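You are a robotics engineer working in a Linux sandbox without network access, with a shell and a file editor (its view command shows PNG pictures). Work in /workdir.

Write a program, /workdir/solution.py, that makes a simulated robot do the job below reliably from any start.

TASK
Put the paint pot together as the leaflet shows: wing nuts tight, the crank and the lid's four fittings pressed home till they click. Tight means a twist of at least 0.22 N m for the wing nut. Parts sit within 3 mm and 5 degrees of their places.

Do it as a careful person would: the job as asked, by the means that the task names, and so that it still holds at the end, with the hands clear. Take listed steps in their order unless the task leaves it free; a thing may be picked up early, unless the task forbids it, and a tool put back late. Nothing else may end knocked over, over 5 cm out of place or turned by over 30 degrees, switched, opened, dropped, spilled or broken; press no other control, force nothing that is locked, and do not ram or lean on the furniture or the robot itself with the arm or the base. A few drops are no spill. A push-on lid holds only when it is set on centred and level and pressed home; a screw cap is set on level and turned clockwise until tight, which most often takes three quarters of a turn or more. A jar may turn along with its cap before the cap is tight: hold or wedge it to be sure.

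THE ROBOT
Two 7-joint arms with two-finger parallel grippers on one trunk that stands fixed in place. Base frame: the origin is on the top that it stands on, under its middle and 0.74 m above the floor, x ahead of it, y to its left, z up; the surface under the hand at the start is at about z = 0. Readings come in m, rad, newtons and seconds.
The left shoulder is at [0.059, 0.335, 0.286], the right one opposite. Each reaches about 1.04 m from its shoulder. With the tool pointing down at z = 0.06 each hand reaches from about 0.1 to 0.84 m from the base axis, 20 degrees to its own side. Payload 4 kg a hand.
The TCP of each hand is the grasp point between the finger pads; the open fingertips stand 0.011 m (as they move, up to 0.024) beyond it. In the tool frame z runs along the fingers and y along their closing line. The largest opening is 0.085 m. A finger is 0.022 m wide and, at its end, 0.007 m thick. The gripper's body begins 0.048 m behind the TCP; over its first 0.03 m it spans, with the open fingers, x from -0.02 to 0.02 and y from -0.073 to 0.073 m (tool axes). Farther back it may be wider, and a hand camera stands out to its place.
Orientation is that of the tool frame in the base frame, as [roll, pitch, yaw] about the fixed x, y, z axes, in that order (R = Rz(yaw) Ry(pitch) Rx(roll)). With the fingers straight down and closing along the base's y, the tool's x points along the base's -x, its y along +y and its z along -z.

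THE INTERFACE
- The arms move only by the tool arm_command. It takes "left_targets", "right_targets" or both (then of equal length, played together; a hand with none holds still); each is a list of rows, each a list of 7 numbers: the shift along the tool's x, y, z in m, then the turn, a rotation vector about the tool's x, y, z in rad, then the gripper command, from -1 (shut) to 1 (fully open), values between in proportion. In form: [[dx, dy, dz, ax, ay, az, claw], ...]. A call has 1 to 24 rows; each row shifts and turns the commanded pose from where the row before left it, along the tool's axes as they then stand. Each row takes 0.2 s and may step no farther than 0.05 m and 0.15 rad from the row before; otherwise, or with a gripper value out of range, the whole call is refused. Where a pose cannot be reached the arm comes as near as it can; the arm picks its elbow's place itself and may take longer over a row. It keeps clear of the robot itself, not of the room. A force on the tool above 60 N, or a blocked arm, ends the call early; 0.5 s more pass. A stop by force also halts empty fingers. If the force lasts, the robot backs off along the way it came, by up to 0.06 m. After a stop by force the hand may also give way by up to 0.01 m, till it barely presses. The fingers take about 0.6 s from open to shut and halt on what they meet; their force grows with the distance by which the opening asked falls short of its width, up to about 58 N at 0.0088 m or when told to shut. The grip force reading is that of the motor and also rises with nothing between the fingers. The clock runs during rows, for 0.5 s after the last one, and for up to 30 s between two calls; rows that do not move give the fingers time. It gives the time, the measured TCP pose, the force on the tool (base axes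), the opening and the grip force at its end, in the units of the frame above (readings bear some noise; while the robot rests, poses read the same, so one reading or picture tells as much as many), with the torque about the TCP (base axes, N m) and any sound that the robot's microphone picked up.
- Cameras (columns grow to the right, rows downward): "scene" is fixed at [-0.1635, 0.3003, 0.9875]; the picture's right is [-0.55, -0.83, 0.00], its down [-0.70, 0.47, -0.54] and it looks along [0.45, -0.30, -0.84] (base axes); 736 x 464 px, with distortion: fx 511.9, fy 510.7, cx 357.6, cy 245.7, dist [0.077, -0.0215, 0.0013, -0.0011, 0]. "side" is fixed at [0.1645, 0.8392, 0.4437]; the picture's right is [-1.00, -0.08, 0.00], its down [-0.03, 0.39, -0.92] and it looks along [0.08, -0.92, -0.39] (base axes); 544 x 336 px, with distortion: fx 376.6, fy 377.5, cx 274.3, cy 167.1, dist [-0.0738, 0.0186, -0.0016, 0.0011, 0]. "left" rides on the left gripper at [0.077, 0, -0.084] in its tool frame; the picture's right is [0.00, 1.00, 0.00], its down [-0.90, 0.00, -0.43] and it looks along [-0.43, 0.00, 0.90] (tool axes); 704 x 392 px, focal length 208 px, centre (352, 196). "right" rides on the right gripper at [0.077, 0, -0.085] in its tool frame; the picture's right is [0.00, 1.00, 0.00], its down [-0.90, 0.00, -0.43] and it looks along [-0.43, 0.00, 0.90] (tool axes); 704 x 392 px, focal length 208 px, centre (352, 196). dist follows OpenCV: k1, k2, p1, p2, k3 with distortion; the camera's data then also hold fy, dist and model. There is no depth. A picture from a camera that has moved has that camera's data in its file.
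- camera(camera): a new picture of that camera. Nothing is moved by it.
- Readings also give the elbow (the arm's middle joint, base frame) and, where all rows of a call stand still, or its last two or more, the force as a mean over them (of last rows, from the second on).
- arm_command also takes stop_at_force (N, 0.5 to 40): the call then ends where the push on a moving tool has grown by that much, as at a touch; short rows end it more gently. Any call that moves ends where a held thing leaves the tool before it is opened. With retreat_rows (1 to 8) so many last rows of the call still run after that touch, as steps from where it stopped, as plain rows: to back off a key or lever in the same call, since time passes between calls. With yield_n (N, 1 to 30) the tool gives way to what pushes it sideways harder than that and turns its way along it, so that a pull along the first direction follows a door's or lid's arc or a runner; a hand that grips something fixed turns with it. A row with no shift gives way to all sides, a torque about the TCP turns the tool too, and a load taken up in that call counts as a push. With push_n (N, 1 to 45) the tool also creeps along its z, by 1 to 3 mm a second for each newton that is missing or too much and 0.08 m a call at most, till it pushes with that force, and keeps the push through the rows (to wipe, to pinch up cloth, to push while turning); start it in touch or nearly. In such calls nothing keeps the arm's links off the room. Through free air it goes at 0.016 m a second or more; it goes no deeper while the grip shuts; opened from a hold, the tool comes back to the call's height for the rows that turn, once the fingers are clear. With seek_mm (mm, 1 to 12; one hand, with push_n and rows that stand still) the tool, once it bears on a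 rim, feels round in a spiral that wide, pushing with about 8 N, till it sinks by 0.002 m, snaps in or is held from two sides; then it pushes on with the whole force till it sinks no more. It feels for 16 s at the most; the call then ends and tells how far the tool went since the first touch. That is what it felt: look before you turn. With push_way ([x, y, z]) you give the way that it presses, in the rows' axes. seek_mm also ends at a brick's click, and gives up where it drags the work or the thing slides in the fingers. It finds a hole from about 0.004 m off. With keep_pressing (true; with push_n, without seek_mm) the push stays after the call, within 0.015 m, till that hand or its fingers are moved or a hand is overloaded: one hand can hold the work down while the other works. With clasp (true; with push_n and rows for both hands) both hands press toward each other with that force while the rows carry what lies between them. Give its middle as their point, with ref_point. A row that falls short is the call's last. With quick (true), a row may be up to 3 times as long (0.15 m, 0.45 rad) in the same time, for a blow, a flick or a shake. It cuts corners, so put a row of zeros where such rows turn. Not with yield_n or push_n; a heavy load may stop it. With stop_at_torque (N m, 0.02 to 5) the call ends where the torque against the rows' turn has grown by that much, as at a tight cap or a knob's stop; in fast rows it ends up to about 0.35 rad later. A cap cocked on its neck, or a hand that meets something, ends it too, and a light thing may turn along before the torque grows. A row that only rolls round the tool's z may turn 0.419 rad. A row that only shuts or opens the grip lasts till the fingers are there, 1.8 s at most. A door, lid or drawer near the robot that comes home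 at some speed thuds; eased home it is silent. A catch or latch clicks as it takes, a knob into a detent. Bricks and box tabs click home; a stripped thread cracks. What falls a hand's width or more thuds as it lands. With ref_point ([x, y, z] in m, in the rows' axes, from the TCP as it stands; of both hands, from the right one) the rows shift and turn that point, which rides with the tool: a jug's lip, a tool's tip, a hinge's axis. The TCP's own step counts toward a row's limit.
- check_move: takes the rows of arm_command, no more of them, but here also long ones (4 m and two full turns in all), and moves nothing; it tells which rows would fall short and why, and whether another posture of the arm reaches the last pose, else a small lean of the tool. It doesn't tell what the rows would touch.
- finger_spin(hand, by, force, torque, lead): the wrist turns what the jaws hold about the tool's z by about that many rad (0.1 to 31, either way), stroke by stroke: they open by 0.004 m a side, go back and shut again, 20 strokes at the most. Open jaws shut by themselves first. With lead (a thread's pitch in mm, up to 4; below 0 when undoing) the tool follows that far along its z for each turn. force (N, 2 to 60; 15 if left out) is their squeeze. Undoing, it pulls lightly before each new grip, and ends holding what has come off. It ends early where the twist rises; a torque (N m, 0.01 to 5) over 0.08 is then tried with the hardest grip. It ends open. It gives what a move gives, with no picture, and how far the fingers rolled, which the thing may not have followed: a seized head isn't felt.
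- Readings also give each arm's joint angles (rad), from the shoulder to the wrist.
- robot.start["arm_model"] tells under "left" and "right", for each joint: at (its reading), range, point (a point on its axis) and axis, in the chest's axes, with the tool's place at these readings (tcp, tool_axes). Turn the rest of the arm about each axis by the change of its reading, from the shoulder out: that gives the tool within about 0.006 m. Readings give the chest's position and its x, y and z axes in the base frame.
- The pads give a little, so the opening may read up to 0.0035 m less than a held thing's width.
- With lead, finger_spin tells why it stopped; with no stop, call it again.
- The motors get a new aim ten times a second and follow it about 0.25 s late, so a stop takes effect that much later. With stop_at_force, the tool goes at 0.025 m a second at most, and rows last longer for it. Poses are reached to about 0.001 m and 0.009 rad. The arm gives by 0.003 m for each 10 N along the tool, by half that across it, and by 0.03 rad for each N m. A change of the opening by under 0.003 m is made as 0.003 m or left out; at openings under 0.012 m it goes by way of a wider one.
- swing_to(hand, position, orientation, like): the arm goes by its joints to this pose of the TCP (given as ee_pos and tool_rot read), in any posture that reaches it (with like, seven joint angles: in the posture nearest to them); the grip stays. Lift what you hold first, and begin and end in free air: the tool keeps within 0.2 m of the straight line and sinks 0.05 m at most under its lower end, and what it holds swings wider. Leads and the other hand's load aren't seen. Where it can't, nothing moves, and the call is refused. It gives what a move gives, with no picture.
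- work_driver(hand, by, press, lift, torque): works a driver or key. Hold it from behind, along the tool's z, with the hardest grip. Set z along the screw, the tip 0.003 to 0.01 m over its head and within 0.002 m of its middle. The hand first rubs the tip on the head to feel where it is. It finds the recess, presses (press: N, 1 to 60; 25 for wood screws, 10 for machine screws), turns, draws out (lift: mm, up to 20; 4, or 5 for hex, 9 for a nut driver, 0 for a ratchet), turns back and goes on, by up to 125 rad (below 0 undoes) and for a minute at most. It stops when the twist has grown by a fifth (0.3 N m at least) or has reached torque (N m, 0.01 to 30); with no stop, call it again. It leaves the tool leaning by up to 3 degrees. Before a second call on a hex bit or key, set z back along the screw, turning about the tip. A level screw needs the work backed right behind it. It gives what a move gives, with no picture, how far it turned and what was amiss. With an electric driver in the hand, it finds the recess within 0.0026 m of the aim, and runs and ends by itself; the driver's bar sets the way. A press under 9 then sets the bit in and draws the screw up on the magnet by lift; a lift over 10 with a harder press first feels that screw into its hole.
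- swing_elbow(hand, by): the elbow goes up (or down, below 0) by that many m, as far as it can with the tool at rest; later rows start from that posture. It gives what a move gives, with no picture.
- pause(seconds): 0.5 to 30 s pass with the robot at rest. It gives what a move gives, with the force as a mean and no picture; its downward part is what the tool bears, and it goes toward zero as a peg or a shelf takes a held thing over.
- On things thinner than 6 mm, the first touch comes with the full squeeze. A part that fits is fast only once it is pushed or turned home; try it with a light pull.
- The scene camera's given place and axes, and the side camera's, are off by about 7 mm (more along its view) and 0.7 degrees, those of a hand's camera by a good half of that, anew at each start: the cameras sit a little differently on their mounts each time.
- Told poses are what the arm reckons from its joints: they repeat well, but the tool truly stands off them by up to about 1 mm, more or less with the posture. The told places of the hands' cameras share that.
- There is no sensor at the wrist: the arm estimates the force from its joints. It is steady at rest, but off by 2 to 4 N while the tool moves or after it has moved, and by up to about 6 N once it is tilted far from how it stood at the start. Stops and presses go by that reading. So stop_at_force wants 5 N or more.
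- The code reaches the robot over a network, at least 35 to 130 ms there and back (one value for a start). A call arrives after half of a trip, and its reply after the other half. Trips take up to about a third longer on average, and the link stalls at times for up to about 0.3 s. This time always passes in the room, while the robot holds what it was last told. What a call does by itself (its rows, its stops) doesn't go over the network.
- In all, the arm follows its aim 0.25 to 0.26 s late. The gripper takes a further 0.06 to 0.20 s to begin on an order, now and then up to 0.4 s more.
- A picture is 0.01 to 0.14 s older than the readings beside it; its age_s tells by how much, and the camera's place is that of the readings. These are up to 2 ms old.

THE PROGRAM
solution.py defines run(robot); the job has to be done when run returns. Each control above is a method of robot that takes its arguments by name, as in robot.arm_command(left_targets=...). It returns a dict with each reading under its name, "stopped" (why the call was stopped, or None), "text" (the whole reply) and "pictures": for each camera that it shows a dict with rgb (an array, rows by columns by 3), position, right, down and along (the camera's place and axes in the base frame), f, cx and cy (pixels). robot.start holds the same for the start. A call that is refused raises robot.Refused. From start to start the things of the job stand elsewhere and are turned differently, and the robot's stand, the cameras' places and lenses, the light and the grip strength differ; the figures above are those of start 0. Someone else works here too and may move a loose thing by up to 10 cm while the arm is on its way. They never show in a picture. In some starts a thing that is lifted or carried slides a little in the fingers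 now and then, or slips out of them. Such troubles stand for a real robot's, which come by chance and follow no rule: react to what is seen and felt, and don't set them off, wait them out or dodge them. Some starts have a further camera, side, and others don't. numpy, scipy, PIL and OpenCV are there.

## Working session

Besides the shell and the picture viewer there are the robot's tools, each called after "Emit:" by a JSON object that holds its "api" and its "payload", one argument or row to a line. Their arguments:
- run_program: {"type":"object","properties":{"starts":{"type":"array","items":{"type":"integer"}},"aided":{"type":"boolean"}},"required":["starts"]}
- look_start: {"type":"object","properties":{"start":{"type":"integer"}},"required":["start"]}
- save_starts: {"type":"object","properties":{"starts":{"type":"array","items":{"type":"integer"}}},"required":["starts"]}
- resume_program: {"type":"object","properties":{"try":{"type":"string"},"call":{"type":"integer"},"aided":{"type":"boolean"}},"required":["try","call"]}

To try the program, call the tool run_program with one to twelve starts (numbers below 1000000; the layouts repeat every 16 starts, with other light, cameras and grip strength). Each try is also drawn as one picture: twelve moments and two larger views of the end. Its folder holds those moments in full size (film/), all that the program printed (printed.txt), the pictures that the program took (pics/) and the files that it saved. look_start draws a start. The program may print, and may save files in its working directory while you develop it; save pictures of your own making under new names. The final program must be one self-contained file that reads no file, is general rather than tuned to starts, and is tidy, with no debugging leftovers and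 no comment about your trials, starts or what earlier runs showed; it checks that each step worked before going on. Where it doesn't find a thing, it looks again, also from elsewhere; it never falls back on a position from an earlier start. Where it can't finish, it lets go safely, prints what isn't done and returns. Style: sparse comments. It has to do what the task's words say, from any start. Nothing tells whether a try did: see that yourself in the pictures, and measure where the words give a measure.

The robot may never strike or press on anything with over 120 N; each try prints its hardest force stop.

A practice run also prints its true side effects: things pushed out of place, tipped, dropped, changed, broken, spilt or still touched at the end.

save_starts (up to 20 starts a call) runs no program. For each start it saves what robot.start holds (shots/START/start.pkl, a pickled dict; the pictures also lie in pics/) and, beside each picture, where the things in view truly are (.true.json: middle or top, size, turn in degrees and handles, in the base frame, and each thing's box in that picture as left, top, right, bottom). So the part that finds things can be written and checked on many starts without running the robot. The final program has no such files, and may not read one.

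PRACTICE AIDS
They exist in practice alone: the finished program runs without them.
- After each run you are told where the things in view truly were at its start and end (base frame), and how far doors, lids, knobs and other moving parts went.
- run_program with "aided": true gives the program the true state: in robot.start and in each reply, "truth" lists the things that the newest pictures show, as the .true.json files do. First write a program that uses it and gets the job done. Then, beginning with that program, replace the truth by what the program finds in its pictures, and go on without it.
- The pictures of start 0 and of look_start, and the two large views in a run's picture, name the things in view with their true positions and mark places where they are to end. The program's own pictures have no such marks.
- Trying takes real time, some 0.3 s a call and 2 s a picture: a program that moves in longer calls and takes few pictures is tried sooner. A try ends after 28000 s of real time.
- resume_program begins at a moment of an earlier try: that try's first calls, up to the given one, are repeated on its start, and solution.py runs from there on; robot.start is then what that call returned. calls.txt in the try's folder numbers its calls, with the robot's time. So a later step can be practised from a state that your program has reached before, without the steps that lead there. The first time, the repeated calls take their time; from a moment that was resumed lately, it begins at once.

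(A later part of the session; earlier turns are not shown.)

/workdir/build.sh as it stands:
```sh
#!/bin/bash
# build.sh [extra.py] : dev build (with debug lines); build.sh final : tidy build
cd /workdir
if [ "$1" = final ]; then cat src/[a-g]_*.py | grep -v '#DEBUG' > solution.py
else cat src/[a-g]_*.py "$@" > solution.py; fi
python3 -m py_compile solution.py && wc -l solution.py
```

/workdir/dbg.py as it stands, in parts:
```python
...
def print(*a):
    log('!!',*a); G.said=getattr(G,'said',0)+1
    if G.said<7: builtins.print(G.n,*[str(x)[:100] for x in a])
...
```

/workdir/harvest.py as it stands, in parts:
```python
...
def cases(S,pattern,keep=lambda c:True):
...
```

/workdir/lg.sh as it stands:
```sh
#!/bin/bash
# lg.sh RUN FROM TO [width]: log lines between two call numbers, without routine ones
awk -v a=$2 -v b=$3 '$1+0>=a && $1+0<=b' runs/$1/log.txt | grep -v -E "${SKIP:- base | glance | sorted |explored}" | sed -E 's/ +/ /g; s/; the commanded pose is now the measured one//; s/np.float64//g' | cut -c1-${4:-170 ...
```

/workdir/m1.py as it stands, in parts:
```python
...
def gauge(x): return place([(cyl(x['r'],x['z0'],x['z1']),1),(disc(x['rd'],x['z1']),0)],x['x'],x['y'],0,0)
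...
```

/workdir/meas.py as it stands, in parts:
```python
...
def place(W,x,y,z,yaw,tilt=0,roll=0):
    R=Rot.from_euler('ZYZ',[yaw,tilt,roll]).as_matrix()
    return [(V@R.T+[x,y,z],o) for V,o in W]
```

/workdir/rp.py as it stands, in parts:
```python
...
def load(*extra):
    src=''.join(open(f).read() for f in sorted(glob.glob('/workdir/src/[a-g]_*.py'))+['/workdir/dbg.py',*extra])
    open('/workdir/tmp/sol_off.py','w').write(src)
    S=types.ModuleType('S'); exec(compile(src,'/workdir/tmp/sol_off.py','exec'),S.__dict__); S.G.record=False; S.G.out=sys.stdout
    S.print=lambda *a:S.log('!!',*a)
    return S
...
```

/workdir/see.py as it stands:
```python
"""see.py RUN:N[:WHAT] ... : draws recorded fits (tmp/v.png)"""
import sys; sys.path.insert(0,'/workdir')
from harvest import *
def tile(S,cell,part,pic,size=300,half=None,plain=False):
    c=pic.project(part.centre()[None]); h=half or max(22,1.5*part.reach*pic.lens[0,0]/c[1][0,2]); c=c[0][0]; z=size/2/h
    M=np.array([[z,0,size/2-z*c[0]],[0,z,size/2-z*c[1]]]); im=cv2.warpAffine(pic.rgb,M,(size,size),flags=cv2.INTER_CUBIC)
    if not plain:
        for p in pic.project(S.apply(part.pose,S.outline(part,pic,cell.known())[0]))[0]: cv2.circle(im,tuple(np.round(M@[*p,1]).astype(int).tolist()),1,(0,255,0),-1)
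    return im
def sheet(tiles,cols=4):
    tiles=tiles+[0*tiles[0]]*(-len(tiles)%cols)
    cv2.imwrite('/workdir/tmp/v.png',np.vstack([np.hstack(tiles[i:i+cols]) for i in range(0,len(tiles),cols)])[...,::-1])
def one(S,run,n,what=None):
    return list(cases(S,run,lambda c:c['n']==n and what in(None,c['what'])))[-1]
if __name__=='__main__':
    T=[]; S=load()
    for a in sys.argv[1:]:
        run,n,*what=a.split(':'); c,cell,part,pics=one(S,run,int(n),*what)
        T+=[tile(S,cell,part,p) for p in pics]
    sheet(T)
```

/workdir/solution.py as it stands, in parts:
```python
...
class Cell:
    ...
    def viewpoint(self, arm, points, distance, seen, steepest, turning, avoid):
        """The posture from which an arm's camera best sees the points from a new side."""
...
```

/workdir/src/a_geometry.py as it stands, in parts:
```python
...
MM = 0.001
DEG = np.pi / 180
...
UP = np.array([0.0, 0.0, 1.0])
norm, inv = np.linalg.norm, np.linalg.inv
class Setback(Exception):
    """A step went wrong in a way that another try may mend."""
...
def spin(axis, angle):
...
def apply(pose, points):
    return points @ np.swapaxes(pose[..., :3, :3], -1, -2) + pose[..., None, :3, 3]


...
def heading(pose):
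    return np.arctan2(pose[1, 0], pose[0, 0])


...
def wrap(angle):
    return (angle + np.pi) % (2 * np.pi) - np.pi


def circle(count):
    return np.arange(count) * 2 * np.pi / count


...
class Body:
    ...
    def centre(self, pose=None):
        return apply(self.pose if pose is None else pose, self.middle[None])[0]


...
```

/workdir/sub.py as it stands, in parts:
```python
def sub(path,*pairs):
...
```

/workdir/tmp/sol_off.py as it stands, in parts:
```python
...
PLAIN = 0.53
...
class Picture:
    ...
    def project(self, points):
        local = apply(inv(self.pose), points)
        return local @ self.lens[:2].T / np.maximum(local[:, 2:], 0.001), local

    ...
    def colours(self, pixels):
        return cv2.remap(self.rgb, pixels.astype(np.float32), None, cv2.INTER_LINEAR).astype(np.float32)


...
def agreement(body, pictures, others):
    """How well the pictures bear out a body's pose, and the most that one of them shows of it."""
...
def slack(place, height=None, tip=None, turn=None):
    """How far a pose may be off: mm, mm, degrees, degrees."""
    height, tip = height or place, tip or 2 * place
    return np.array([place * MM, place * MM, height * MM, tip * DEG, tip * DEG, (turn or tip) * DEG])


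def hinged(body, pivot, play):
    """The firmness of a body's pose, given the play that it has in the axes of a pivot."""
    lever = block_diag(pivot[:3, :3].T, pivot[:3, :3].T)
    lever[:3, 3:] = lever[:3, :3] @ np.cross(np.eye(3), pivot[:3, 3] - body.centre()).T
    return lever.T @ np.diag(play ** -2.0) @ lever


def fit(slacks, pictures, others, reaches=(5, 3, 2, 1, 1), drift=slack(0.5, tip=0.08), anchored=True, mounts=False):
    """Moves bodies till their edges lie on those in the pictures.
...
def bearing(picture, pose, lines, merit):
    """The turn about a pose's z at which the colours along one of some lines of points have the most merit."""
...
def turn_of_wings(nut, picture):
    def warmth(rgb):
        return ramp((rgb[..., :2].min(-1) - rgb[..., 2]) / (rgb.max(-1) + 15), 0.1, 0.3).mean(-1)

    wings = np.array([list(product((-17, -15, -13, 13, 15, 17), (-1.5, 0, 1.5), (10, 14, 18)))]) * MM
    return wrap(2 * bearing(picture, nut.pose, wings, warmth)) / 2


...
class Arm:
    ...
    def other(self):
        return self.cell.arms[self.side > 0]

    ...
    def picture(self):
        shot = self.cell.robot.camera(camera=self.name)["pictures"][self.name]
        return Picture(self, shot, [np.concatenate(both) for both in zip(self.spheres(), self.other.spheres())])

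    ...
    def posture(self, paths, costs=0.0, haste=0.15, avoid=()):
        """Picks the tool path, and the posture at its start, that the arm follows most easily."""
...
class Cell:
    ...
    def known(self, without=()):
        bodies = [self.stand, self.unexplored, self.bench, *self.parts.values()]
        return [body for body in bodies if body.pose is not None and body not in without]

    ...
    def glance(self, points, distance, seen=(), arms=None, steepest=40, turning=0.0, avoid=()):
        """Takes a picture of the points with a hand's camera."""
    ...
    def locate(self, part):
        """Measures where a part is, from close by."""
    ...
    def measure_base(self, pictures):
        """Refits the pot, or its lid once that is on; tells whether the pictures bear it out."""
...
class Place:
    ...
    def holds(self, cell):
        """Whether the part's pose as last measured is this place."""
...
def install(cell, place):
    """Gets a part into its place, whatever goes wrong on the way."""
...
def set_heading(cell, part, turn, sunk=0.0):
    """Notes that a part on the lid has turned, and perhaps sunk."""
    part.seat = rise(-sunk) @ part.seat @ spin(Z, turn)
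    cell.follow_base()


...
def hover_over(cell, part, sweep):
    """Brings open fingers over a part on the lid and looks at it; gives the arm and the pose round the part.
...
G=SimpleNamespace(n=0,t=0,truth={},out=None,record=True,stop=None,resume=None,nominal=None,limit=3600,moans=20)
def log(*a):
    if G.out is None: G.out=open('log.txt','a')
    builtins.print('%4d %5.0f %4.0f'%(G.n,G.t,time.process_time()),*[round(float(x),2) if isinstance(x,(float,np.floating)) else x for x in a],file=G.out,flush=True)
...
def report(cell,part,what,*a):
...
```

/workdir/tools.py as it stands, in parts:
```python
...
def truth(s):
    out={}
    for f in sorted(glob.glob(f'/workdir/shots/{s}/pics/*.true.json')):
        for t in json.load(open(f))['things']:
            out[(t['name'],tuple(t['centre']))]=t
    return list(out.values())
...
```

```bash
cd /workdir; cat src/d_arm.py | sed -n 1,340p
```

```text
# ---------------------------------------------------------------- the arms

LINKS = 0.4208, 0.3143, 0.3095
LIMITS = np.array([3.05, 2.2, 3.05, 2.53, 3.05, 2.04, 3.05])
SWIVELS = np.repeat([0, 15, -15, 30, -30, 50, -50, 70, -70], 2) * DEG
WRIST_SIDES = np.tile([1, -1], len(SWIVELS) // 2)
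WIDEST = 0.0853
LENS = shift([0.077, 0, -0.0845]) @ spin(Y, -25.5 * DEG)


def fingertip(gap):
    """How far the fingertips stand beyond the TCP."""
    return np.sqrt(0.0575 ** 2 - (gap / 2 - 0.0057) ** 2) - 0.033


@lru_cache(maxsize=None)
def hand_spheres(gap_mm):
    """The hand, with camera and wrist, as centres and radii in the tool frame."""
    inner, tip = gap_mm / 2, fingertip(gap_mm * MM) / MM
    knuckle = inner + 25.5, tip - 51
    finger = [(x, inner + 3.75, tip - z, 3.75) for x in (-7.2, -2.4, 2.4, 7.2)
              for z in range(4, 35, 5)]
    finger += [(x, inner + y, tip, 0) for x in (-11, 11) for y in (0, 7.5)]
    for start, end, xs, radius in (((inner + 8, tip - 34), knuckle, (-6, 6), 7.5),
                                   (knuckle, (62, -63.5 - 0.28 * gap_mm), (-6, 6), 8),
                                   ((inner + 7.5, tip - 44.5), (13, -77.5), (-13, 0, 13), 6.5)):
        finger += [(x, y, z, radius) for x in xs for y, z in np.linspace(start, end, 4)]
    rest = [(0, y, -81, 20) for y in (-25, 0, 25)]
    rest += [(26 * np.cos(a), 26 * np.sin(a), -90, 13) for a in circle(8)]
    rest += [(0, 0, -112, 40), (0, 0, -135, 40), (-46, 0, -92, 18), (-46, 0, -112, 18)]
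    rest += [(82, 0, -94, 23), (55, 0, -100, 15)] + [(68, y, -160, 25) for y in (-28, 0, 28)]
    rest += [(0, 0, z, 52) for z in (-175, -210, -245, -280)]
    spheres = np.vstack([finger, np.array(finger) * [1, -1, 1, 1], rest]) * MM
    return spheres[:, :3], spheres[:, 3]


def tip_room(bodies, tools, gap, thickness=0.0):
    half = gap / 2 + thickness
    corners = np.array(list(product((-0.011, 0.011), (-half, half), [fingertip(gap)])))
    return distances(bodies, apply(tools, corners), limit=0.005).min(-1)


def hand_room(bodies, tools, gap, limit=0.05):
    centres, radii = hand_spheres(round(gap / MM))
    return distances(bodies, apply(tools, centres), radii, limit).min(-1)


class Arm:
    def __init__(self, cell, name):
        self.cell, self.name = cell, name
        self.side = 1 if name == "left" else -1
        self.signs = np.array([-1, 1, 1, 1, 1, 1, 1] if name == "left" else [1, 1, -1, 1, -1, 1, -1])
        self.shoulder = np.array([0.06, 0.33 * self.side, 0.286])
        self.aim, self.claw = self.tool, 1.0
        self.load = self.grip = self.width = self.origin = None
        self.troubles, self.barred = 0, []
        self.mount = np.zeros(6)
        resting = shift([0.38, 0.4 * self.side, 0.46]) @ DOWN
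        self.home = self.solve(resting[None])[0, 0]
        links = self.as_body(self.home, resting).pieces[:3]
        self.at_home = Body(name, links + [Piece(None, 110, -190, 25, frame=resting)], np.eye(4))

    @property
    def other(self):
        return self.cell.arms[self.side > 0]

    def reading(self, what):
        return np.array(self.cell.state[f"{self.name}_{what}"])

    @property
    def joints(self):
        return self.reading("joint angles") * self.signs

    @property
    def gap(self):
        return float(self.reading("finger_gap"))

    @property
    def tool(self):
        pose = shift(self.reading("ee_pos"))
        pose[:3, :3] = Rotation.from_euler("xyz", self.reading("tool_rot")).as_matrix()
        return pose

    def forward(self, joints):
        """Elbow, wrist and tool pose."""
        q = np.moveaxis(joints, -1, 0)
        elbow = shift(self.shoulder) @ spin(Z, q[0]) @ spin(Y, q[1]) @ rise(LINKS[0])
        wrist = elbow @ spin(Z, q[2]) @ spin(Y, q[3]) @ rise(LINKS[1])
        tool = wrist @ spin(Z, q[4]) @ spin(Y, q[5]) @ spin(Z, q[6] + np.pi) @ rise(LINKS[2])
        return elbow[..., :3, 3], wrist[..., :3, 3], tool

    def solve(self, tools):
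        """Joint angles for each elbow swivel and wrist side (first axis) and each tool pose."""
        wrist = tools[:, :3, 3] - LINKS[2] * tools[:, :3, 2] - self.shoulder
        span = norm(wrist, axis=1)[:, None]
        along = wrist / span
        upward = UP - along * along[:, 2:]
        upward /= norm(upward, axis=1)[:, None]
        foot = np.minimum((LINKS[0] ** 2 - LINKS[1] ** 2 + span ** 2) / (2 * span), LINKS[0])
        swivel = SWIVELS[:, None, None]
        elbow = foot * along + np.sqrt(LINKS[0] ** 2 - foot ** 2) * (
            np.cos(swivel) * upward + np.sin(swivel) * np.cross(along, upward))
        side = np.where((elbow * wrist)[..., :2].sum(-1) < 0, -1, 1)
        q1 = np.arctan2(side * elbow[..., 1], side * elbow[..., 0])
        q2 = side * np.arctan2(np.hypot(elbow[..., 0], elbow[..., 1]), elbow[..., 2])
        upper = spin(Z, q1) @ spin(Y, q2)
        fore = ((wrist - elbow)[..., None, :] @ upper[..., :3, :3])[..., 0, :]
        q3 = np.arctan2(fore[..., 1], fore[..., 0])
        q4 = np.arctan2(np.hypot(fore[..., 0], fore[..., 1]), fore[..., 2])
        left = np.swapaxes(upper @ spin(Z, q3) @ spin(Y, q4), -1, -2)[..., :3, :3] @ tools[:, :3, :3]
        side = WRIST_SIDES[:, None]
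        q5 = np.arctan2(side * left[..., 1, 2], side * left[..., 0, 2])
        q6 = side * np.arccos(np.clip(left[..., 2, 2], -1, 1))
        q7 = np.arctan2(-side * left[..., 2, 1], side * left[..., 2, 0])
        joints = np.stack([q1, q2, q3, q4, q5, q6, q7], -1)
        joints[:, span[:, 0] > LINKS[0] + LINKS[1] - 0.015] = 9
        return joints

    def as_body(self, joints, tool):
        elbow, wrist, _ = self.forward(joints)
        hand = [box(None, (-13, 13), (-55, 55), (-40, 25), frame=tool),
                box(None, (-65, 45), (-75, 75), (-135, -35), frame=tool),
                box(None, (40, 105), (-55, 55), (-190, -70), frame=tool)]
        return Body(self.name, [rod(self.shoulder, elbow + 0.15 * (elbow - self.shoulder), 0.07),
                                rod(elbow, wrist + 0.2 * (wrist - elbow), 0.065),
                                rod(wrist, tool[:3, 3] - 0.1 * tool[:3, 2], 0.055), *hand], np.eye(4))

    def obstacles(self, without=(), now=False):
        """What this arm must keep off. An idle other arm counts as gone home, unless asked as of now."""
        other = self.other
        limb = other.as_body(other.joints, other.tool) if now or other.load else other.at_home
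        return self.cell.known([self.load, *without]) + [limb]

    def spheres(self):
        """Centres and radii that stand in for the arm in pictures."""
        elbow, wrist, _ = self.forward(self.joints)
        centres, radii = hand_spheres(round(self.gap / MM))
        links = np.vstack([np.linspace(self.shoulder, elbow, 8), np.linspace(elbow, wrist, 7)])
        return np.vstack([apply(self.tool, centres), links]), np.r_[radii, np.full(len(links), 0.055)]

    def picture(self):
        shot = self.cell.robot.camera(camera=self.name)["pictures"][self.name]
        return Picture(self, shot, [np.concatenate(both) for both in zip(self.spheres(), self.other.spheres())])

    def link_room(self, bodies, joints):
        elbow, wrist, tool = self.forward(joints)
        upper = np.linspace(0.45 * self.shoulder + 0.55 * elbow, elbow, 3, axis=-2)
        fore = np.linspace(elbow, wrist, 5, axis=-2)[..., 1:, :]
        hand = apply(tool, np.array([[0, 0, -0.02], [0.03, 0, -0.1], [0.02, 0, -0.18]]))
        folded = norm(upper[..., None, :] - hand[..., None, :, :], axis=-1).min((-1, -2)) - 0.15
        return np.minimum(distances(bodies, np.concatenate([upper, fore], -2), 0.066).min(-1), folded)

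    def posture(self, paths, costs=0.0, haste=0.15, avoid=()):
        """Picks the tool path, and the posture at its start, that the arm follows most easily."""
        paths = np.asarray(paths)
        joints = self.solve(paths.reshape(-1, 4, 4)).reshape(len(SWIVELS), *paths.shape[:2], 7)
        spare = (LIMITS - np.abs(joints)).min((2, 3))
        jumps = np.abs(np.diff(joints, axis=2)).max((2, 3), initial=0)
        cost = (costs + (np.abs(SWIVELS) + 0.3 * (WRIST_SIDES < 0))[:, None]
                + 3 * np.maximum(0.5 - spare, 0) + 4 * np.maximum(0.45 - np.abs(joints[..., 5]).min(2), 0)
                + 6 * np.maximum(np.abs(joints[..., 0]).max(2) - 1.8, 0)
                + 0.15 * np.abs(joints[..., 4]).max(2) + haste * np.abs(joints[:, :, 0] - self.joints).max(2))
        for barred in self.barred:
            spare[np.abs(joints[:, :, 0] - barred)[..., :5].max(2) < 0.45] = 0
        usable = np.argwhere((spare > 0.12) & (jumps < 0.7))
        usable = usable[np.argsort(cost[tuple(usable.T)])]
        bodies = self.obstacles() + list(avoid)
        for first in range(0, len(usable), 30):
            batch = usable[first:first + 30]
            room = self.link_room(bodies, joints[tuple(batch.T)]).min(1)
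            for option, index in batch[room > 0.02][:1]:
                return SimpleNamespace(arm=self, cost=cost[option, index], index=index,
                                       joints=joints[option, index, 0], path=paths[index])
        return None

    def room(self, bodies, joints):
        model_error = self.tool[:3, 3] - self.forward(self.joints)[2][:3, 3]
        nearness = np.exp(-norm(joints - self.joints, axis=1))
        tools = shift(np.outer(nearness, model_error)) @ self.forward(joints)[2]
        room = np.minimum(self.link_room(bodies, joints), hand_room(bodies, tools, self.gap))
        if self.load:
            room = np.minimum(room, distances(bodies, apply(tools @ self.grip, self.load.skin)).min(-1))
        return room

    def route(self, goal):
        """Postures that lead to the goal, in swings that touch nothing."""
        start, bodies = self.joints, self.obstacles(now=True)
        ends = self.forward(np.array([start, goal]))[2]
        end_room = self.room(bodies, np.array([start, goal]))

        @lru_cache(maxsize=None)
        def toll(a, b):
            span = np.abs(np.subtract(b, a))
            joints = np.linspace(a, b, int(span @ [40, 40, 30, 30, 20, 20, 8]) + 2)
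            track = self.forward(joints)[2][:, :3, 3]
            if (norm(track - np.linspace(track[0], track[-1], len(track)), axis=1).max() > 0.17
                    or track[:, 2].min() < min(track[0, 2], track[-1, 2]) - 0.04):
                return np.inf
            near_ends = end_room - 0.002 + 0.1 * norm(track[:, None] - ends[:, :3, 3], axis=2)
            room = self.room(bodies, joints)
            spare = room[room < near_ends.min(1)].min(initial=0.03)
            return 300 * (0.03 - spare) if spare > 0.01 else np.inf

        def length(via):
            return np.abs(np.diff([start, *via, goal], axis=0)).max(1).sum() + 0.3 * len(via)

        if end_room[1] < 0.003:
            return None
        lifted = []
        for joints, tool in zip((start, goal), ends):
            options = self.solve(rise([0.04, 0.1, 0.18, 0.26]) @ tool)
            nearest = np.abs(options - joints).sum(2).argmin(0)
            lifted.append([q for q in options[nearest, range(4)] if (np.abs(q) < LIMITS - 0.05).all()])
        vias = [[]] + [[q] for q in lifted[0] + lifted[1]] + [list(pair) for pair in product(*lifted)]
        for _ in range(2):
            best, least = None, np.inf
            for via in sorted(vias, key=length):
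                cost, stops = length(via), [tuple(q) for q in (start, *via, goal)]
                for leg in zip(stops, stops[1:]):
                    cost += toll(*leg) if cost < least else 0
                if cost < least:
                    best, least = via + [goal], cost
            if best:
                return best
            middles = (start + goal) / 2 + self.cell.random.normal(size=(60, 7)) * 0.4
            middles = middles[(np.abs(middles) < LIMITS - 0.1).all(1) & (middles[:, 3] > 0.3)]
            vias = [via for middle in middles[self.room(bodies, middles) > 0.045]
                    for via in ([middle], lifted[0][1:2] + [middle] + lifted[1][1:2])]
        return None

    def order(self, control, aim=None, **arguments):
        """Gives the robot an order that ends at an aim; tells why it stopped early, if it did."""
        try:
            state = self.cell.state = getattr(self.cell.robot, control)(**arguments)
        except self.cell.robot.Refused as reason:
            raise Refusal(f"{control} was refused: {reason}") from reason
        self.aim = self.tool if aim is None or state["stopped"] else aim
        if self.cell.holder:
            self.cell.holder.check_load(state["text"])
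        return state["stopped"]

    def rest(self, seconds=0.5):
        self.order("pause", self.aim, seconds=seconds)

    def check_load(self, news):
        part = self.load
        part.tight |= "snap" in news
        if "left the tool" in news or self.gap < min(0.4 * self.width, 0.0015):
            self.load, part.pose, part.last = None, None, self.tool[:3, 3]
            self.open_to(self.width + 0.007)
            if part.last[2] < 0.25:
                self.cell.doubt = True
                self.line(rise(0.04) @ self.tool, stop_at_force=10)
            raise Setback(f"the {part.name} slipped out of the fingers")
        if abs(self.gap - self.width) > 0.003:
            self.width, self.troubles = self.gap, 2
            raise Setback(f"the {part.name} has twisted in the fingers")

    def halted(self, why):
        self.cell.doubt, self.aim = True, self.tool
        self.rest(1.0)
        raise Setback(f"the {self.name} arm was halted: {why}")

    def leg(self, goal, splits=3):
        """Swings straight to a posture, in shorter legs if the robot refuses a long one."""
        tool = self.forward(goal)[2]
        try:
            stopped = self.order("swing_to", tool, hand=self.name, position=tool[:3, 3].tolist(),
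                                 orientation=Rotation.from_matrix(tool[:3, :3]).as_euler("xyz").tolist(),
                                 like=(goal * self.signs).tolist())
        except Refusal:
            log("REFUSED", splits)  #DEBUG
            return splits > 0 and self.leg((self.joints + goal) / 2, splits - 1) and self.leg(goal, splits - 1)
        if stopped:
            self.halted(stopped)
        return True

    def swing(self, goal):
        """Goes through free air to a posture."""
        for easings_left in (2, 1, 0):
            route = self.route(goal)
            if route and all(map(self.leg, route)):
                return
            if not easings_left or self.room(self.obstacles(now=True), self.joints[None])[0] > 0.045:
                break
            self.ease_off()
        self.barred.append(goal)
        log("no way", self.name, self.joints, goal)  #DEBUG
        raise NoWay(f"no free way for the {self.name} arm")

    def ease_off(self):
        """Draws the hand a little way off, to where it has most room."""
        ways = [UP, -self.tool[:3, 2], [0, self.side, 0.5], [1, 0, 0.5], [-1, 0, 0.5]]
        paths = shift(np.multiply.outer(ways, [0.01, 0.025, 0.04]).swapaxes(1, 2)) @ self.tool
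        room = hand_room(self.obstacles(now=True), paths, self.gap, 0.08).sum(1)
        self.line(paths[room.argmax(), -1], stop_at_force=12)

    def park(self):
        if np.abs(self.joints - self.home)[:6].max() > 0.15:
            self.swing(np.r_[self.home[:6], self.joints[6]])

    def travel(self, posture):
        try:
            if not self.other.load:
                self.other.park()
        except NoWay:
            self.park()
            self.other.park()
        self.swing(posture.joints)

    def rows(self, rows, **options):
        for first in range(0, len(rows), 24):
            batch = [[*map(float, row), self.claw] for row in rows[first:first + 24]]
            aim = reduce(np.matmul, map(screw, rows[first:first + 24]), self.aim)
            stopped = self.order("arm_command", aim, **{f"{self.name}_targets": batch}, **options)
            if stopped:
                return stopped
        return None

    def line(self, goal, step=0.03, **options):
        whole = unscrew(inv(self.aim) @ goal)
        path = between(self.aim, goal, int(max(norm(whole[:3]) / step, norm(whole[3:]) / 0.12)) + 2)
        return self.rows([unscrew(inv(a) @ b) for a, b in zip(path, path[1:])], **options)

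    def settle(self, goal, **options):
        force = self.reading("force")
        for _ in range(3):
            stopped = self.line(goal, **options)
            miss = unscrew(inv(self.tool) @ goal)
            if not stopped and norm(miss[:3]) < 0.0013 and norm(miss[3:]) < 0.014:
                break
            if stopped or norm(miss[:3]) > 0.01 or norm(self.reading("force") - force) > 11:
                self.halted(stopped or "it fell short")
            self.aim = self.tool

    def open_to(self, gap):
        self.claw = float(np.clip(2 * gap / WIDEST - 1, -1, 1))
        self.rows([np.zeros(6)])
```

```bash
cd /workdir; cat sub.py; cat > tmp/e1.py <<'E'
import sys; sys.path.insert(0,'/workdir')
from sub import sub
sub('c_vision',
'''def turn_of_needle(gauge, picture):
    lines = np.array([[(x, y, 40) for x in range(2, 15)] for y in np.arange(-1.5, 1.6, 0.3)]) * MM
    return bearing(picture, gauge.pose, lines, lambda rgb: -np.quantile(rgb.mean(-1), 0.7, axis=-1))
''','''def turn_of_needle(gauge, picture):
    """The turn of the gauge's needle from where it was thought to point, or None if glare hides it."""
    along, across = np.arange(2, 14), np.arange(-2.4, 2.5, 0.3)
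    lines = np.array([[(x, y, 40) for x in along] for y in across]) * MM
    turn = bearing(picture, gauge.pose, lines[3:-3], lambda rgb: -np.quantile(rgb.mean(-1), 0.7, axis=-1))
    for _ in range(2):
        pixels = picture.project(apply(gauge.pose @ spin(Z, turn), lines.reshape(-1, 3)))[0]
        grey = picture.colours(pixels.reshape(len(across), -1, 2)).mean(-1)
        darkness = np.quantile(grey, 0.75, axis=0) - grey
        weights = np.maximum(darkness - 0.3 * darkness.max(0), 1e-6)
        turn += np.polyfit(along, across @ weights / weights.sum(0), 1)[0]
    log("needle %.1f clear %.0f" % (np.degrees(heading(gauge.pose) + turn), np.quantile(darkness.max(0), 0.3)))  #DEBUG
    return turn if np.quantile(darkness.max(0), 0.3) > 10 else None
''',
'''== "nut"]
    for option''','''in ("nut", "washer")]
    for option''')
sub('e_cell',
'''        return match > PLAIN and len(shown) > 1 and min(shown) > 0.75 * PLAIN
''','''        twins = [other for other in self.parts.values() if other.kind == part.kind and other.seat is not None]
        return (match > PLAIN and len(shown) > 1 and min(shown) > 0.75 * PLAIN
                and all(norm(twin.centre() - part.centre()) > 0.012 for twin in twins))
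''')
sub('f_handle',
('def sits_well(cell, place):','def install('),
'''def sits_well(cell, place, pictures, least):
    """Whether the pictures bear out that a part is in its place."""
    part = cell.parts[place.name]
    seat = inv(cell.base.pose) @ part.pose
    cell.measure_base(pictures)
    part.pose = cell.base.pose @ seat
    fit({part: slack(1.5, tip=0.04 / part.reach, turn=8)}, pictures, cell.known(), (4, 2, 1, 1))
    match = agreement(part, pictures, cell.known())[0]
    report(cell, part, "sits", match)  #DEBUG
    return match > least and place.holds(cell)


def is_on_stud(cell, place):
    """Looks for a washer in its place from side after side, since it hardly shows where the lid glares."""
    washer, pictures = cell.parts[place.name], []
    for _ in range(4):
        washer.pose = cell.base.pose @ place.local
        rim = apply(washer.pose @ spin(Z, circle(6)), np.array([[0.01, 0, 0.006]]))[:, 0]
        pictures.append(cell.glance(rim, 0.14, pictures, steepest=60))
        if sits_well(cell, place, pictures[-1:], PLAIN):
            return True
    return False


''',
'''                    part.pose = seat
                cell.locate(part)
''','''                    part.pose = seat
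                if part.kind == "washer" and part.pose is not None and norm(part.centre() - seat[:3, 3]) < 0.02:
                    if is_on_stud(cell, place):
                        return
                cell.locate(part)
''',
'''if sits_well(cell, place):''','''if sits_well(cell, place, [arm.picture() for arm in cell.arms], 0.38):''')
sub('g_job',
('def read_heading(cell, part, picture):','def hover_over('),
'''def read_heading(cell, part, picture):
    """Finds how a nut or the crank is turned; tells by how much that differs from what was thought."""
    if part.kind == "crank":
        earlier = part.pose
        fit({part: hinged(part, earlier, slack(0.7, 1, 0.2, 10))}, [picture], cell.known(), (8, 5, 3, 2, 1))
        turn = heading(inv(earlier) @ part.pose)
    else:
        turn = turn_of_wings(part, picture)
    set_heading(cell, part, turn)
    report(cell, part, "wings", np.degrees(turn), "heading %.0f" % np.degrees(heading(part.pose)), [t["yaw"] for t in G.truth.get(part.kind, [])])  #DEBUG
    return turn


def read_needle(cell, gauge):
    """Finds how the gauge is turned, from two sides on which its needle shows."""
    pictures, turns = [], []
    for _ in range(8):
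        pictures.append(cell.glance(apply(gauge.pose, 0.042 * UP[None]), 0.12, pictures))
        cell.measure_base(pictures[-1:])
        turn = turn_of_needle(gauge, pictures[-1])
        report(cell, gauge, "dial", [t["yaw"] + 225 for t in G.truth.get(gauge.kind, [])])  #DEBUG
        if turn is not None:
            for earlier in turns:
                if abs(wrap(turn - earlier)) < 4 * DEG:
                    return set_heading(cell, gauge, earlier + wrap(turn - earlier) / 2)
            turns.append(turn)
    raise Setback("the gauge's needle isn't seen well")


''',
'''        if abs(read_heading(cell, part, posture.arm.picture())) < 0.2:
''','''        picture = posture.arm.picture()
        if not cell.measure_base([picture]):
            raise Setback("the pot isn't where it was")
        if part.kind == "gauge" or abs(read_heading(cell, part, picture)) < 0.2:
''',
'''    for _ in range(4):
        arm, goal = hover_over(cell, part, excess)
''','''    for _ in range(4):
        if part.kind == "gauge":
            read_needle(cell, part)
        arm, goal = hover_over(cell, part, excess)
''')
E
python3 tmp/e1.py; grep -n "class Piece" -A32 src/a_geometry.py | head -120; cat src/b_models.py | sed -n 1,122p
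```

```text
def sub(path,*pairs):
    path='/workdir/'+path if '/' in path or path=='dbg.py' else __import__('glob').glob('/workdir/src/%s*'%path)[0]
    s=open(path).read()
    for a,b in zip(pairs[::2],pairs[1::2]):
        if isinstance(a,tuple):
            i=s.index(a[0]); j=s.index(a[1],i) if a[1] else len(s); s=s[:i]+b+s[j:]; continue
        assert s.count(a)==1,(path,a,s.count(a))
        s=s.replace(a,b)
    open(path,'w').write(s)
119:class Piece:
120-    """A prism of one tone, round (outline: radius) or convex, perhaps bored. Sizes in mm."""
121-
122-    def __init__(self, tone, outline, bottom, top, at=(0, 0), bore=0, frame=np.eye(4)):
123-        self.tone, self.bore, self.half, self.lowest = tone, bore * MM, (top - bottom) / 2 * MM, bottom == 0
124-        self.frame = frame @ shift(np.r_[at, (bottom + top) / 2] * MM)
125-        self.inverse = inv(self.frame)
126-        self.round = np.isscalar(outline)
127-        if self.round:
128-            self.radius = outline * MM
129-            angles = circle(24 if outline < 12 else 72)
130-            rim = self.radius * np.c_[np.cos(angles), np.sin(angles)]
131-        else:
132-            rim = np.array(outline) * MM
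133-        self.normals, self.offsets = prism_faces(rim, self.half)
134-        self.corners = apply(self.frame, np.array(
135-            [(x, y, z) for z in (-self.half, self.half) for x, y in rim]))
136-        self.middle = self.corners.mean(0)
137-        self.reach = norm(self.corners - self.middle, axis=1).max()
138-
139-    def distance(self, points):
140-        local = apply(self.inverse, points)
141-        radial = np.hypot(local[:, 0], local[:, 1])
142-        side = radial - self.radius if self.round else (local @ self.normals[:-2].T - self.offsets[:-2]).max(1)
143-        if self.bore:
144-            side = np.maximum(side, self.bore - radial)
145-        cap = np.abs(local[:, 2]) - self.half
146-        return (np.hypot(np.maximum(side, 0), np.maximum(cap, 0))
147-                + np.minimum(np.maximum(side, cap), 0))
148-
149-    def blocks(self, eye, points):
150-        """Which of the points it hides from the eye."""
151-        start = apply(self.inverse, eye[None])[0]


# ---------------------------------------------------------------- the things (sizes in mm)

STUDS = [76 * np.array([np.cos(a * DEG), np.sin(a * DEG)]) for a in (180, 55, -55)]
PORTS = {"black": (46, 0), "white": (-1.6, 44.1), "red": (-36.2, 24.8), "blue": (-23, -39.8)}
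WING = [(6.6, 2), (17, 6), (18.6, 18), (16.2, 21.5), (9, 21.5), (6.3, 12)]
HOLDERS = {"pot": (0, 0, 12), "lid": (60, 230, 22), "gasket": (-70, -330, 22), "tube": (85, -340, 12),
           "washer 1": (-125, 150, 21), "washer 2": (-125, 205, 21), "washer 3": (-125, 260, 21)}
SMALL_KINDS = ["stirrer", "tube", "coupler", "valve", "gauge", "crank", "nut"]
BOARD_TOP = 0.012
FLOORS = 0.0, BOARD_TOP
DOWN = spin(Y, np.pi)


class Part(Body):
    """A loose thing. Its origin is the middle of its underside as it stands in the pot.

    A hold is a tool pose at the point between the pads, a width, how far the two contacts lie
    to either side of the closing line, and how much worse than the best hold it is.
    """

    def __init__(self, name, pieces, holds=(), round_=True, **options):
        super().__init__(name, pieces, round_=round_, **options)
        self.holds, self.kind = holds, name.split()[0]
        self.skin = np.vstack([piece.skin() for piece in pieces])
        self.seat = self.last = None
        self.turns, self.tight, self.false_leads = 0.0, False, []


def hole(radius, height, at=(0, 0)):
    return Piece("hole", radius, height - 0.01, height, at)


def hold(point, width, direction, spread=0, cost=0):
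    return shift(np.array(point) * MM) @ spin(Z, direction - np.pi / 2) @ DOWN, width * MM, spread, cost


def across(height, width, cost=0):
    return [hold((0, 0, height), width, a, cost=cost) for a in circle(24)]


def by_wall(radius, height, width):
    return [hold((radius * np.cos(a), radius * np.sin(a), height), width, a + turn)
            for a in circle(24) for turn in (0, np.pi)]


def both_ways(point, width, directions=(0,), spread=0, cost=0):
    return [hold(point, width, a * DEG + turn, spread, cost) for a in directions for turn in (0, np.pi)]


def end_to_end(length, spread=0):
    return [(rise(length / 2 * MM) @ spin(X, turn), length * MM, spread, 0) for turn in (np.pi / 2, -np.pi / 2)]


def tipped(*angles):
    return [(angle, 0) for angle in angles]


def make_parts():
    parts = [
        Part("pot", [Piece("grey", 88, 94, 100, bore=57), Piece(None, 62, 10, 94, bore=57),
                     Piece(None, 73, 0, 14, bore=57)] + [Piece("steel", 3.8, 100, 132, at) for at in STUDS],
             round_=False),
        Part("lid", [Piece("grey", 88, 0, 6), Piece("grey", 14.8, 6, 36, bore=4.2)]
             + [Piece(tone, 9.2, 6, 16, at, 4.3) for tone, at in PORTS.items()],
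             across(28, 30), marks=[hole(4.4, 6, at) for at in STUDS], round_=False),
        Part("liner", [Piece("white", 55, 0, 97, bore=52), Piece(None, 52, 0, 4)], by_wall(53, 93, 4),
             marks=[Piece("grey", 36, 4, 8, bore=31.5), Piece("white", 53.5, 95, 96)], rests=tipped(0, 90)),
        Part("stirrer", [Piece("steel", 30, 0, 12, bore=27), Piece("steel", 4, 0, 154)],
             across(144, 8) + across(45, 8, 1), rests=tipped(0, 100)),
        Part("gasket", [Piece("blue", 67, 0, 6, bore=55)], by_wall(61, 3, 12)),
        Part("tube", [Piece("steel", 4, 0, 90), Piece("white", 9, 90, 108), Piece("steel", 5, 108, 120)],
             across(101, 18) + across(60, 8, 1.5), rests=tipped(0, 87)),
        Part("coupler", [Piece("brass", 4, 0, 12), Piece("blue", 9, 12, 30), Piece("brass", 5, 30, 42)],
             across(24, 18) + end_to_end(42), rests=tipped(90, 0)),
        Part("valve", [Piece("brass", 4, 0, 12), Piece("brass", 6.7, 12, 27), Piece("red", 8.5, 27, 38)],
             across(32, 17) + across(15, 13.4, 1.5) + end_to_end(38), rests=tipped(86, 0, 180)),
        Part("gauge", [Piece("brass", 4, 0, 12), Piece("brass", 7, 12, 24), Piece("black", 20, 24, 40)],
             across(33, 40), marks=[Piece("white", 18.4, 39.99, 40)], rests=tipped(0, 58, 90, 180)),
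        Part("crank", [Piece("black", 10, 0, 19), box("black", (0, 43), (-6.3, 6.3), (12, 18.5)),
                       Piece("wood", 8, 18.5, 42, (36, 0))],
             both_ways((36, 0, 33), 16) + both_ways((0, 0, 12), 20, [90]) + end_to_end(19), round_=False,
             rests=[(90, 90), (90, -90), (0, 0), (20, 0), (153, 0)]),
    ]
    wings = [Piece("brass", WING, -2, 2, frame=spin(Z, a) @ spin(X, np.pi / 2)) for a in (0, np.pi)]
    for number in (1, 2, 3):
        parts.append(Part(f"washer {number}", [Piece("white", 11, 0, 4, bore=4.5)], across(2, 22)))
        parts.append(Part(f"nut {number}", [Piece("brass", 7.8, 0, 10, bore=4), *wings],
                          both_ways((0, 0, 17), 37.2) + both_ways((0, 0, 17), 36.6, (10, -10), 1.7, 0.3)
                          + end_to_end(21.5, 8), round_=False,
                          rests=[(90, 90), (90, 71), (90, 109), (116, 90), (0, 0)]))
    return {part.name: part for part in parts}


def make_bench():
    """The board with its holders and what stands round it, from where the pot first stands."""
    holders = [box("wood", (-18.5, 18.5), (-18.5, 18.5), (12, 61), at=(85, -340), bore=5),
               box("wood", (-38, 138), (367, 403), (12, 28)),
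               box("wood", (-115, -95), (342, 350), (12, 34)), Piece("wood", 3.3, 12, 28, (-105, 382))]
    for y in (150, 205, 260):
        holders += [Piece("wood", 3.3, 12, 22, (-70, y)), Piece("wood", 7, 12, 21, (-125, y)),
                    Piece("wood", 3.3, 21, 28, (-125, y))]
    holders += [box("wood", (x - 4, x + 4), (-400, -260), (12, 22)) for x in (-100, -40)]
    holders += [box("wood", (0, 120), (y - 4, y + 4), (12, 22)) for y in (180, 280)]
    slope = shift([0.184, 0, 0.012]) @ spin(Y, 32 * DEG)
    bench = Body("bench", holders + [
        box(None, (-170, 390), (-505, 475), (-50, 12)),
        box(None, (0, 300), (-222, 222), (0, 335), frame=slope),
        box(None, (370, 900), (-1000, 1000), (0, 60)),
        box(None, (415, 900), (-1000, 1000), (0, 1500)),
        box(None, (-900, 900), (-900, -560), (0, 1500))])
    bench.rests = [np.eye(4)]
    return bench


def make_stand():
    pieces = [box(None, (-1000, 1000), (-1000, 1000), (-100, 0)), Piece(None, 52, 0, 110),
              box(None, (-95, 85), (-40, 40), (95, 155)), rod((0.012, 0, 0.1), (-0.176, 0, 0.8), 0.035)]
    for y in (330, -330):
        pieces += [Piece(None, 46.5, 0, 60, (60, y)), Piece(None, 60, 60, 345, (60, y))]
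    return Body("stand", pieces, np.eye(4))
```

```bash
cd /workdir; for d in runs/034_*; do echo -n "${d##*start}: "; grep '!!' $d/log.txt | awk '{n=$1; $1=$2=$3=$4=""; printf "%s%s |", n, $0}' | sed -E 's/ +/ /g; s/ the fingers/ f/g' | cut -c1-700; echo; done
```

```text
48: 347 nut 1: the nut 1 slipped out of f |

49: 
50: 152 gasket: no view of the place |487 washer 3: no grasp reaches the washer 3 |569 washer 3: no grasp reaches the washer 3 |579 washer 3: no grasp reaches the washer 3 |686 washer 3: the washer 3 isn't where it was |713 washer 3: the washer 3 isn't where it was |819 washer 3: the washer 3 isn't where it was |933 washer 3: the washer 3 wasn't found |1054 washer 3: no grasp reaches the washer 3 |1115 washer 3: the washer 3 isn't where it was |1207 washer 3: the washer 3 wasn't found |1503 turning the nut 3 was stopped: the twist at the wrist rose to the torque asked for |1512 turning the nut 3 was stopped: the twist at the wrist rose to the torque asked for |1521 turning the nut 3 was stopped:

52: 
54: 820 valve: the valve slipped out of f |980 crank: the crank slipped out of f |

55: 164 gasket: the gasket slipped out of f |206 gasket: the gasket slipped out of f |228 gasket: the gasket has twisted in f |235 the gasket slipped out of f |598 nut 3: the nut 3 slipped out of f |884 valve: the valve slipped out of f |

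56: 367 nut 1: the nut 1 slipped out of f |

58: 
60: 329 nut 1: f missed the nut 1 |406 turning the nut 1 was stopped: the grip shut on nothing |447 nut 2: f missed the nut 2 |983 the gauge doesn't point the right way |

61: 
62: 401 nut 2: f missed the nut 2 |489 nut 3: the nut 3 has twisted in f |718 coupler: no free way for the left arm |727 coupler: the coupler sat badly in f |824 valve: no free way for the right arm |867 valve: the valve slipped out of f |1017 the gauge isn't seen well |1035 the gauge isn't seen well |1051 the gauge isn't seen well |1051 Gave up: the gauge isn't seen well. Not done: gauge, crank. |

63: 
```

```bash
cd /workdir; SKIP='glance|posture|travel|sorted' ./lg.sh 034_start60 340 450 200 | head -70
```

```text
 344 666 128 gripped nut 1 gap 36.7 of 37.3
 348 678 128 lowered nut 1 above 4.5 [-0.5 -0.9 0.7] True
 352 682 128 == CHECK nut 1 2
 359 692 131 confirm nut 1 [0.449 0.173 0.02 ] 0.83 [[0.8, 0.8], [0.75, 0.78]] err [-0.2 -0.5 -0.2] tilt 90/90
 359 692 131 holds nut 1 aside 269.0 high -114.1 lean 90.0
 359 692 131 pick nut 1 left cost 5.2 tilts [31. 60.] open 53 touch True
 363 703 131 hover nut 1 [0.448 0.173 0.02 ] 0.87 0.81 err [-0.7 -1.1 -0.2] tilt 90/90
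 366 708 131 touch dz -0.5
 368 710 132 gripped nut 1 gap 36.7 of 36.6
 377 730 133 base lid [ 0.371 -0.046 0.136] 0.71 err [ 1. 0.2 -0.1] tilt 0/0
 377 730 133 held nut 1 [ 0.296 -0.046 0.184] 0.7 [[0.7, 0.72], [0.7, 0.78]] slid [-0.4 -1.8 0.5 0. -0.1 -0. ] err [ 1. -0.4 0.5] tilt 0/2
 381 733 133 base lid [ 0.371 -0.046 0.136] 0.73 err [ 0.7 0. -0.2] tilt 0/0
 381 733 134 held nut 1 [ 0.295 -0.045 0.16 ] 0.72 [[0.76, 0.72], [0.69, 0.77]] slid [ 0.1 0.3 0.1 0. -0. -0. ] err [ 1. -0.1 0.7] tilt 0/2
 383 737 134 lowered nut 1 above 0.4 [ 1.4 -0.3 -0.7] True
 389 741 134 base lid [ 0.37 -0.047 0.135] 0.74 err [ 0.3 -0.8 -0.9] tilt 0/0
 389 741 134 sits nut 1 [ 0.294 -0.046 0.146] 0.67 err [ 0.4 -1.1 -0.2] tilt 2/0
 389 741 134 holds nut 1 aside 0.9 high 0.6 lean 1.4
 389 741 134 == CHECK turn_nut nut 1 0
 395 755 134 base lid [ 0.369 -0.047 0.135] 0.86 err [-0.6 -0.5 -0.8] tilt 0/0
 395 755 134 bearing 179 peak 0.77 median 0.09
 395 755 134 wings nut 1 [ 0.293 -0.047 0.146] -1.0 heading 118 [119.0, -159.0, -65.0] err [-0.6 -1.6 -0.2] tilt 0/0
 399 782 134 spin nut 1 6.28 None dz -0.4 [ 0.9 -1.2 0. ]
 402 809 134 spin nut 1 6.28 None dz -0.4 [-0.7 0. -0.4]
 405 830 134 >> finger_spin [] the grip shut on nothing
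 405 830 134 spin nut 1 0.0 the grip shut on nothing dz 0.1 [-0.1 -0.1 -1.1]
 406 831 134 !! turning the nut 1 was stopped: the grip shut on nothing
 406 831 134 == CHECK turn_nut nut 1 1
 411 838 135 base lid [ 0.369 -0.047 0.135] 0.85 err [-0.6 -0.5 -0.8] tilt 0/0
 411 838 135 bearing 116 peak 0.82 median 0.00
 411 838 135 wings nut 1 [ 0.293 -0.047 0.143] -64.0 heading 54 [57.0, -159.0, -65.0] err [-0.6 -1.6 0.3] tilt 0/0
 416 845 135 base lid [ 0.37 -0.046 0.135] 0.82 err [-0.4 -0.4 -0.7] tilt 0/0
 416 845 135 bearing 4 peak 0.88 median 0.06
 416 845 135 wings nut 1 [ 0.294 -0.046 0.143] 4.0 heading 58 [57.0, -159.0, -65.0] err [-0.3 -1.4 0.3] tilt 0/0
 420 871 135 spin nut 1 6.28 None dz -0.6 [ 1.2 1. -0.9]
 423 899 135 spin nut 1 6.28 None dz -0.6 [ 1.7 -0.3 0.8]
 426 927 135 spin nut 1 6.28 None dz -0.6 [-0.5 -1.4 0.5]
 427 928 135 == CHECK nut 2 0
 436 944 139 confirm nut 2 [0.182 0.137 0.008] 0.86 [[0.81, 0.81], [0.9, 0.81]] err [-0.2 -0.7 -0.2] tilt 90/90
 436 944 139 holds nut 2 aside 261.4 high -126.3 lean 89.9
 436 944 140 detour [6.6 5.6 6.3 6.7 7.8 7. 7.6 7.3 6.5 6.4 5.5 7.3]
 436 944 142 detour [ 5.5 6.9 6.1 5.7 6.4 6.4 6.4 50. 50. 50. 6.6 5.9]
 436 944 143 pick nut 2 right cost 10.1 tilts [10. 9.] open 53 touch False
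 441 964 143 hover nut 2 [0.182 0.137 0.008] 0.82 0.76 err [-0. -1.2 -0.2] tilt 90/90
 445 970 143 gripped nut 2 gap 12.0 of 36.6
 447 972 143 !! nut 2: the fingers missed the nut 2
 447 972 143 == CHECK nut 2 1
```

```bash
cd /workdir; cat > tmp/t7.py <<'E'
import sys; sys.path.insert(0,'/workdir')
from see import *
import io
S=load(); S.G.out=io.StringIO(); R=[]
for c,cell,part,pics in cases(S,'03[0-4]_*',lambda c:c['what']=='wings' and c['name']=='gauge'):
    t=S.turn_of_needle(part,pics[0]); tr=np.radians(c['truth']['gauge'][0]['yaw']+225)
    R.append(None if t is None else round(float(np.degrees(S.wrap(S.heading(part.pose)+t-tr))),1))
    last=cell,part
print(R)
cell,gauge=last; pics=[]
for k in range(6):
    v=min(filter(None,[cell.viewpoint(a,S.apply(gauge.pose,0.042*S.UP[None]),0.12+f,pics,40,0,[]) for a in cell.arms for f in (0,0.03)]),key=lambda v:v.cost)
    eye=v.path[0]@S.LENS; pics.append(types.SimpleNamespace(pose=eye)); print(v.arm.name,round(v.cost,1),(eye[:3,3]-gauge.centre()).round(3))
E
python3 tmp/t7.py; cat tmp/opt.py; ./build.sh final; awk 'length>120' solution.py; python3 tmp/unused.py; ./build.sh dbg.py tmp/opt.py; cp -r src bak/src_ctx9a
```

```text
[-0.2, -0.4, 1.1, 0.4, 0.4, -0.0, 0.0, 0.3, 0.5, -0.0, -0.0, 0.1, -0.6, -3.5, 0.3, -0.0, -0.4, -0.7, None, None, -0.5, -0.6, -0.4, -1.4, 0.1, None, -0.5, None, None, None, None, None, None, None, None, None, -0.2, 0.4, 0.5, -3.4, None, -0.2, None, None, None, None, -1.8, None, -0.1, None, -2.0, None, None, None, 0.1, 2.3, 0.1]
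right 0.4 [0.026 0.044 0.163]
right 1.5 [-0.    -0.077  0.114]
right 2.4 [-0.039  0.067  0.114]
right 3.0 [0.077 0.    0.114]
right 4.3 [-0.048 -0.083  0.137]
right 5.4 [-0.067  0.039  0.114]
G.stop=None; G.limit=4200; G.moans=30
2162 solution.py
undefined set()
2267 solution.py
```

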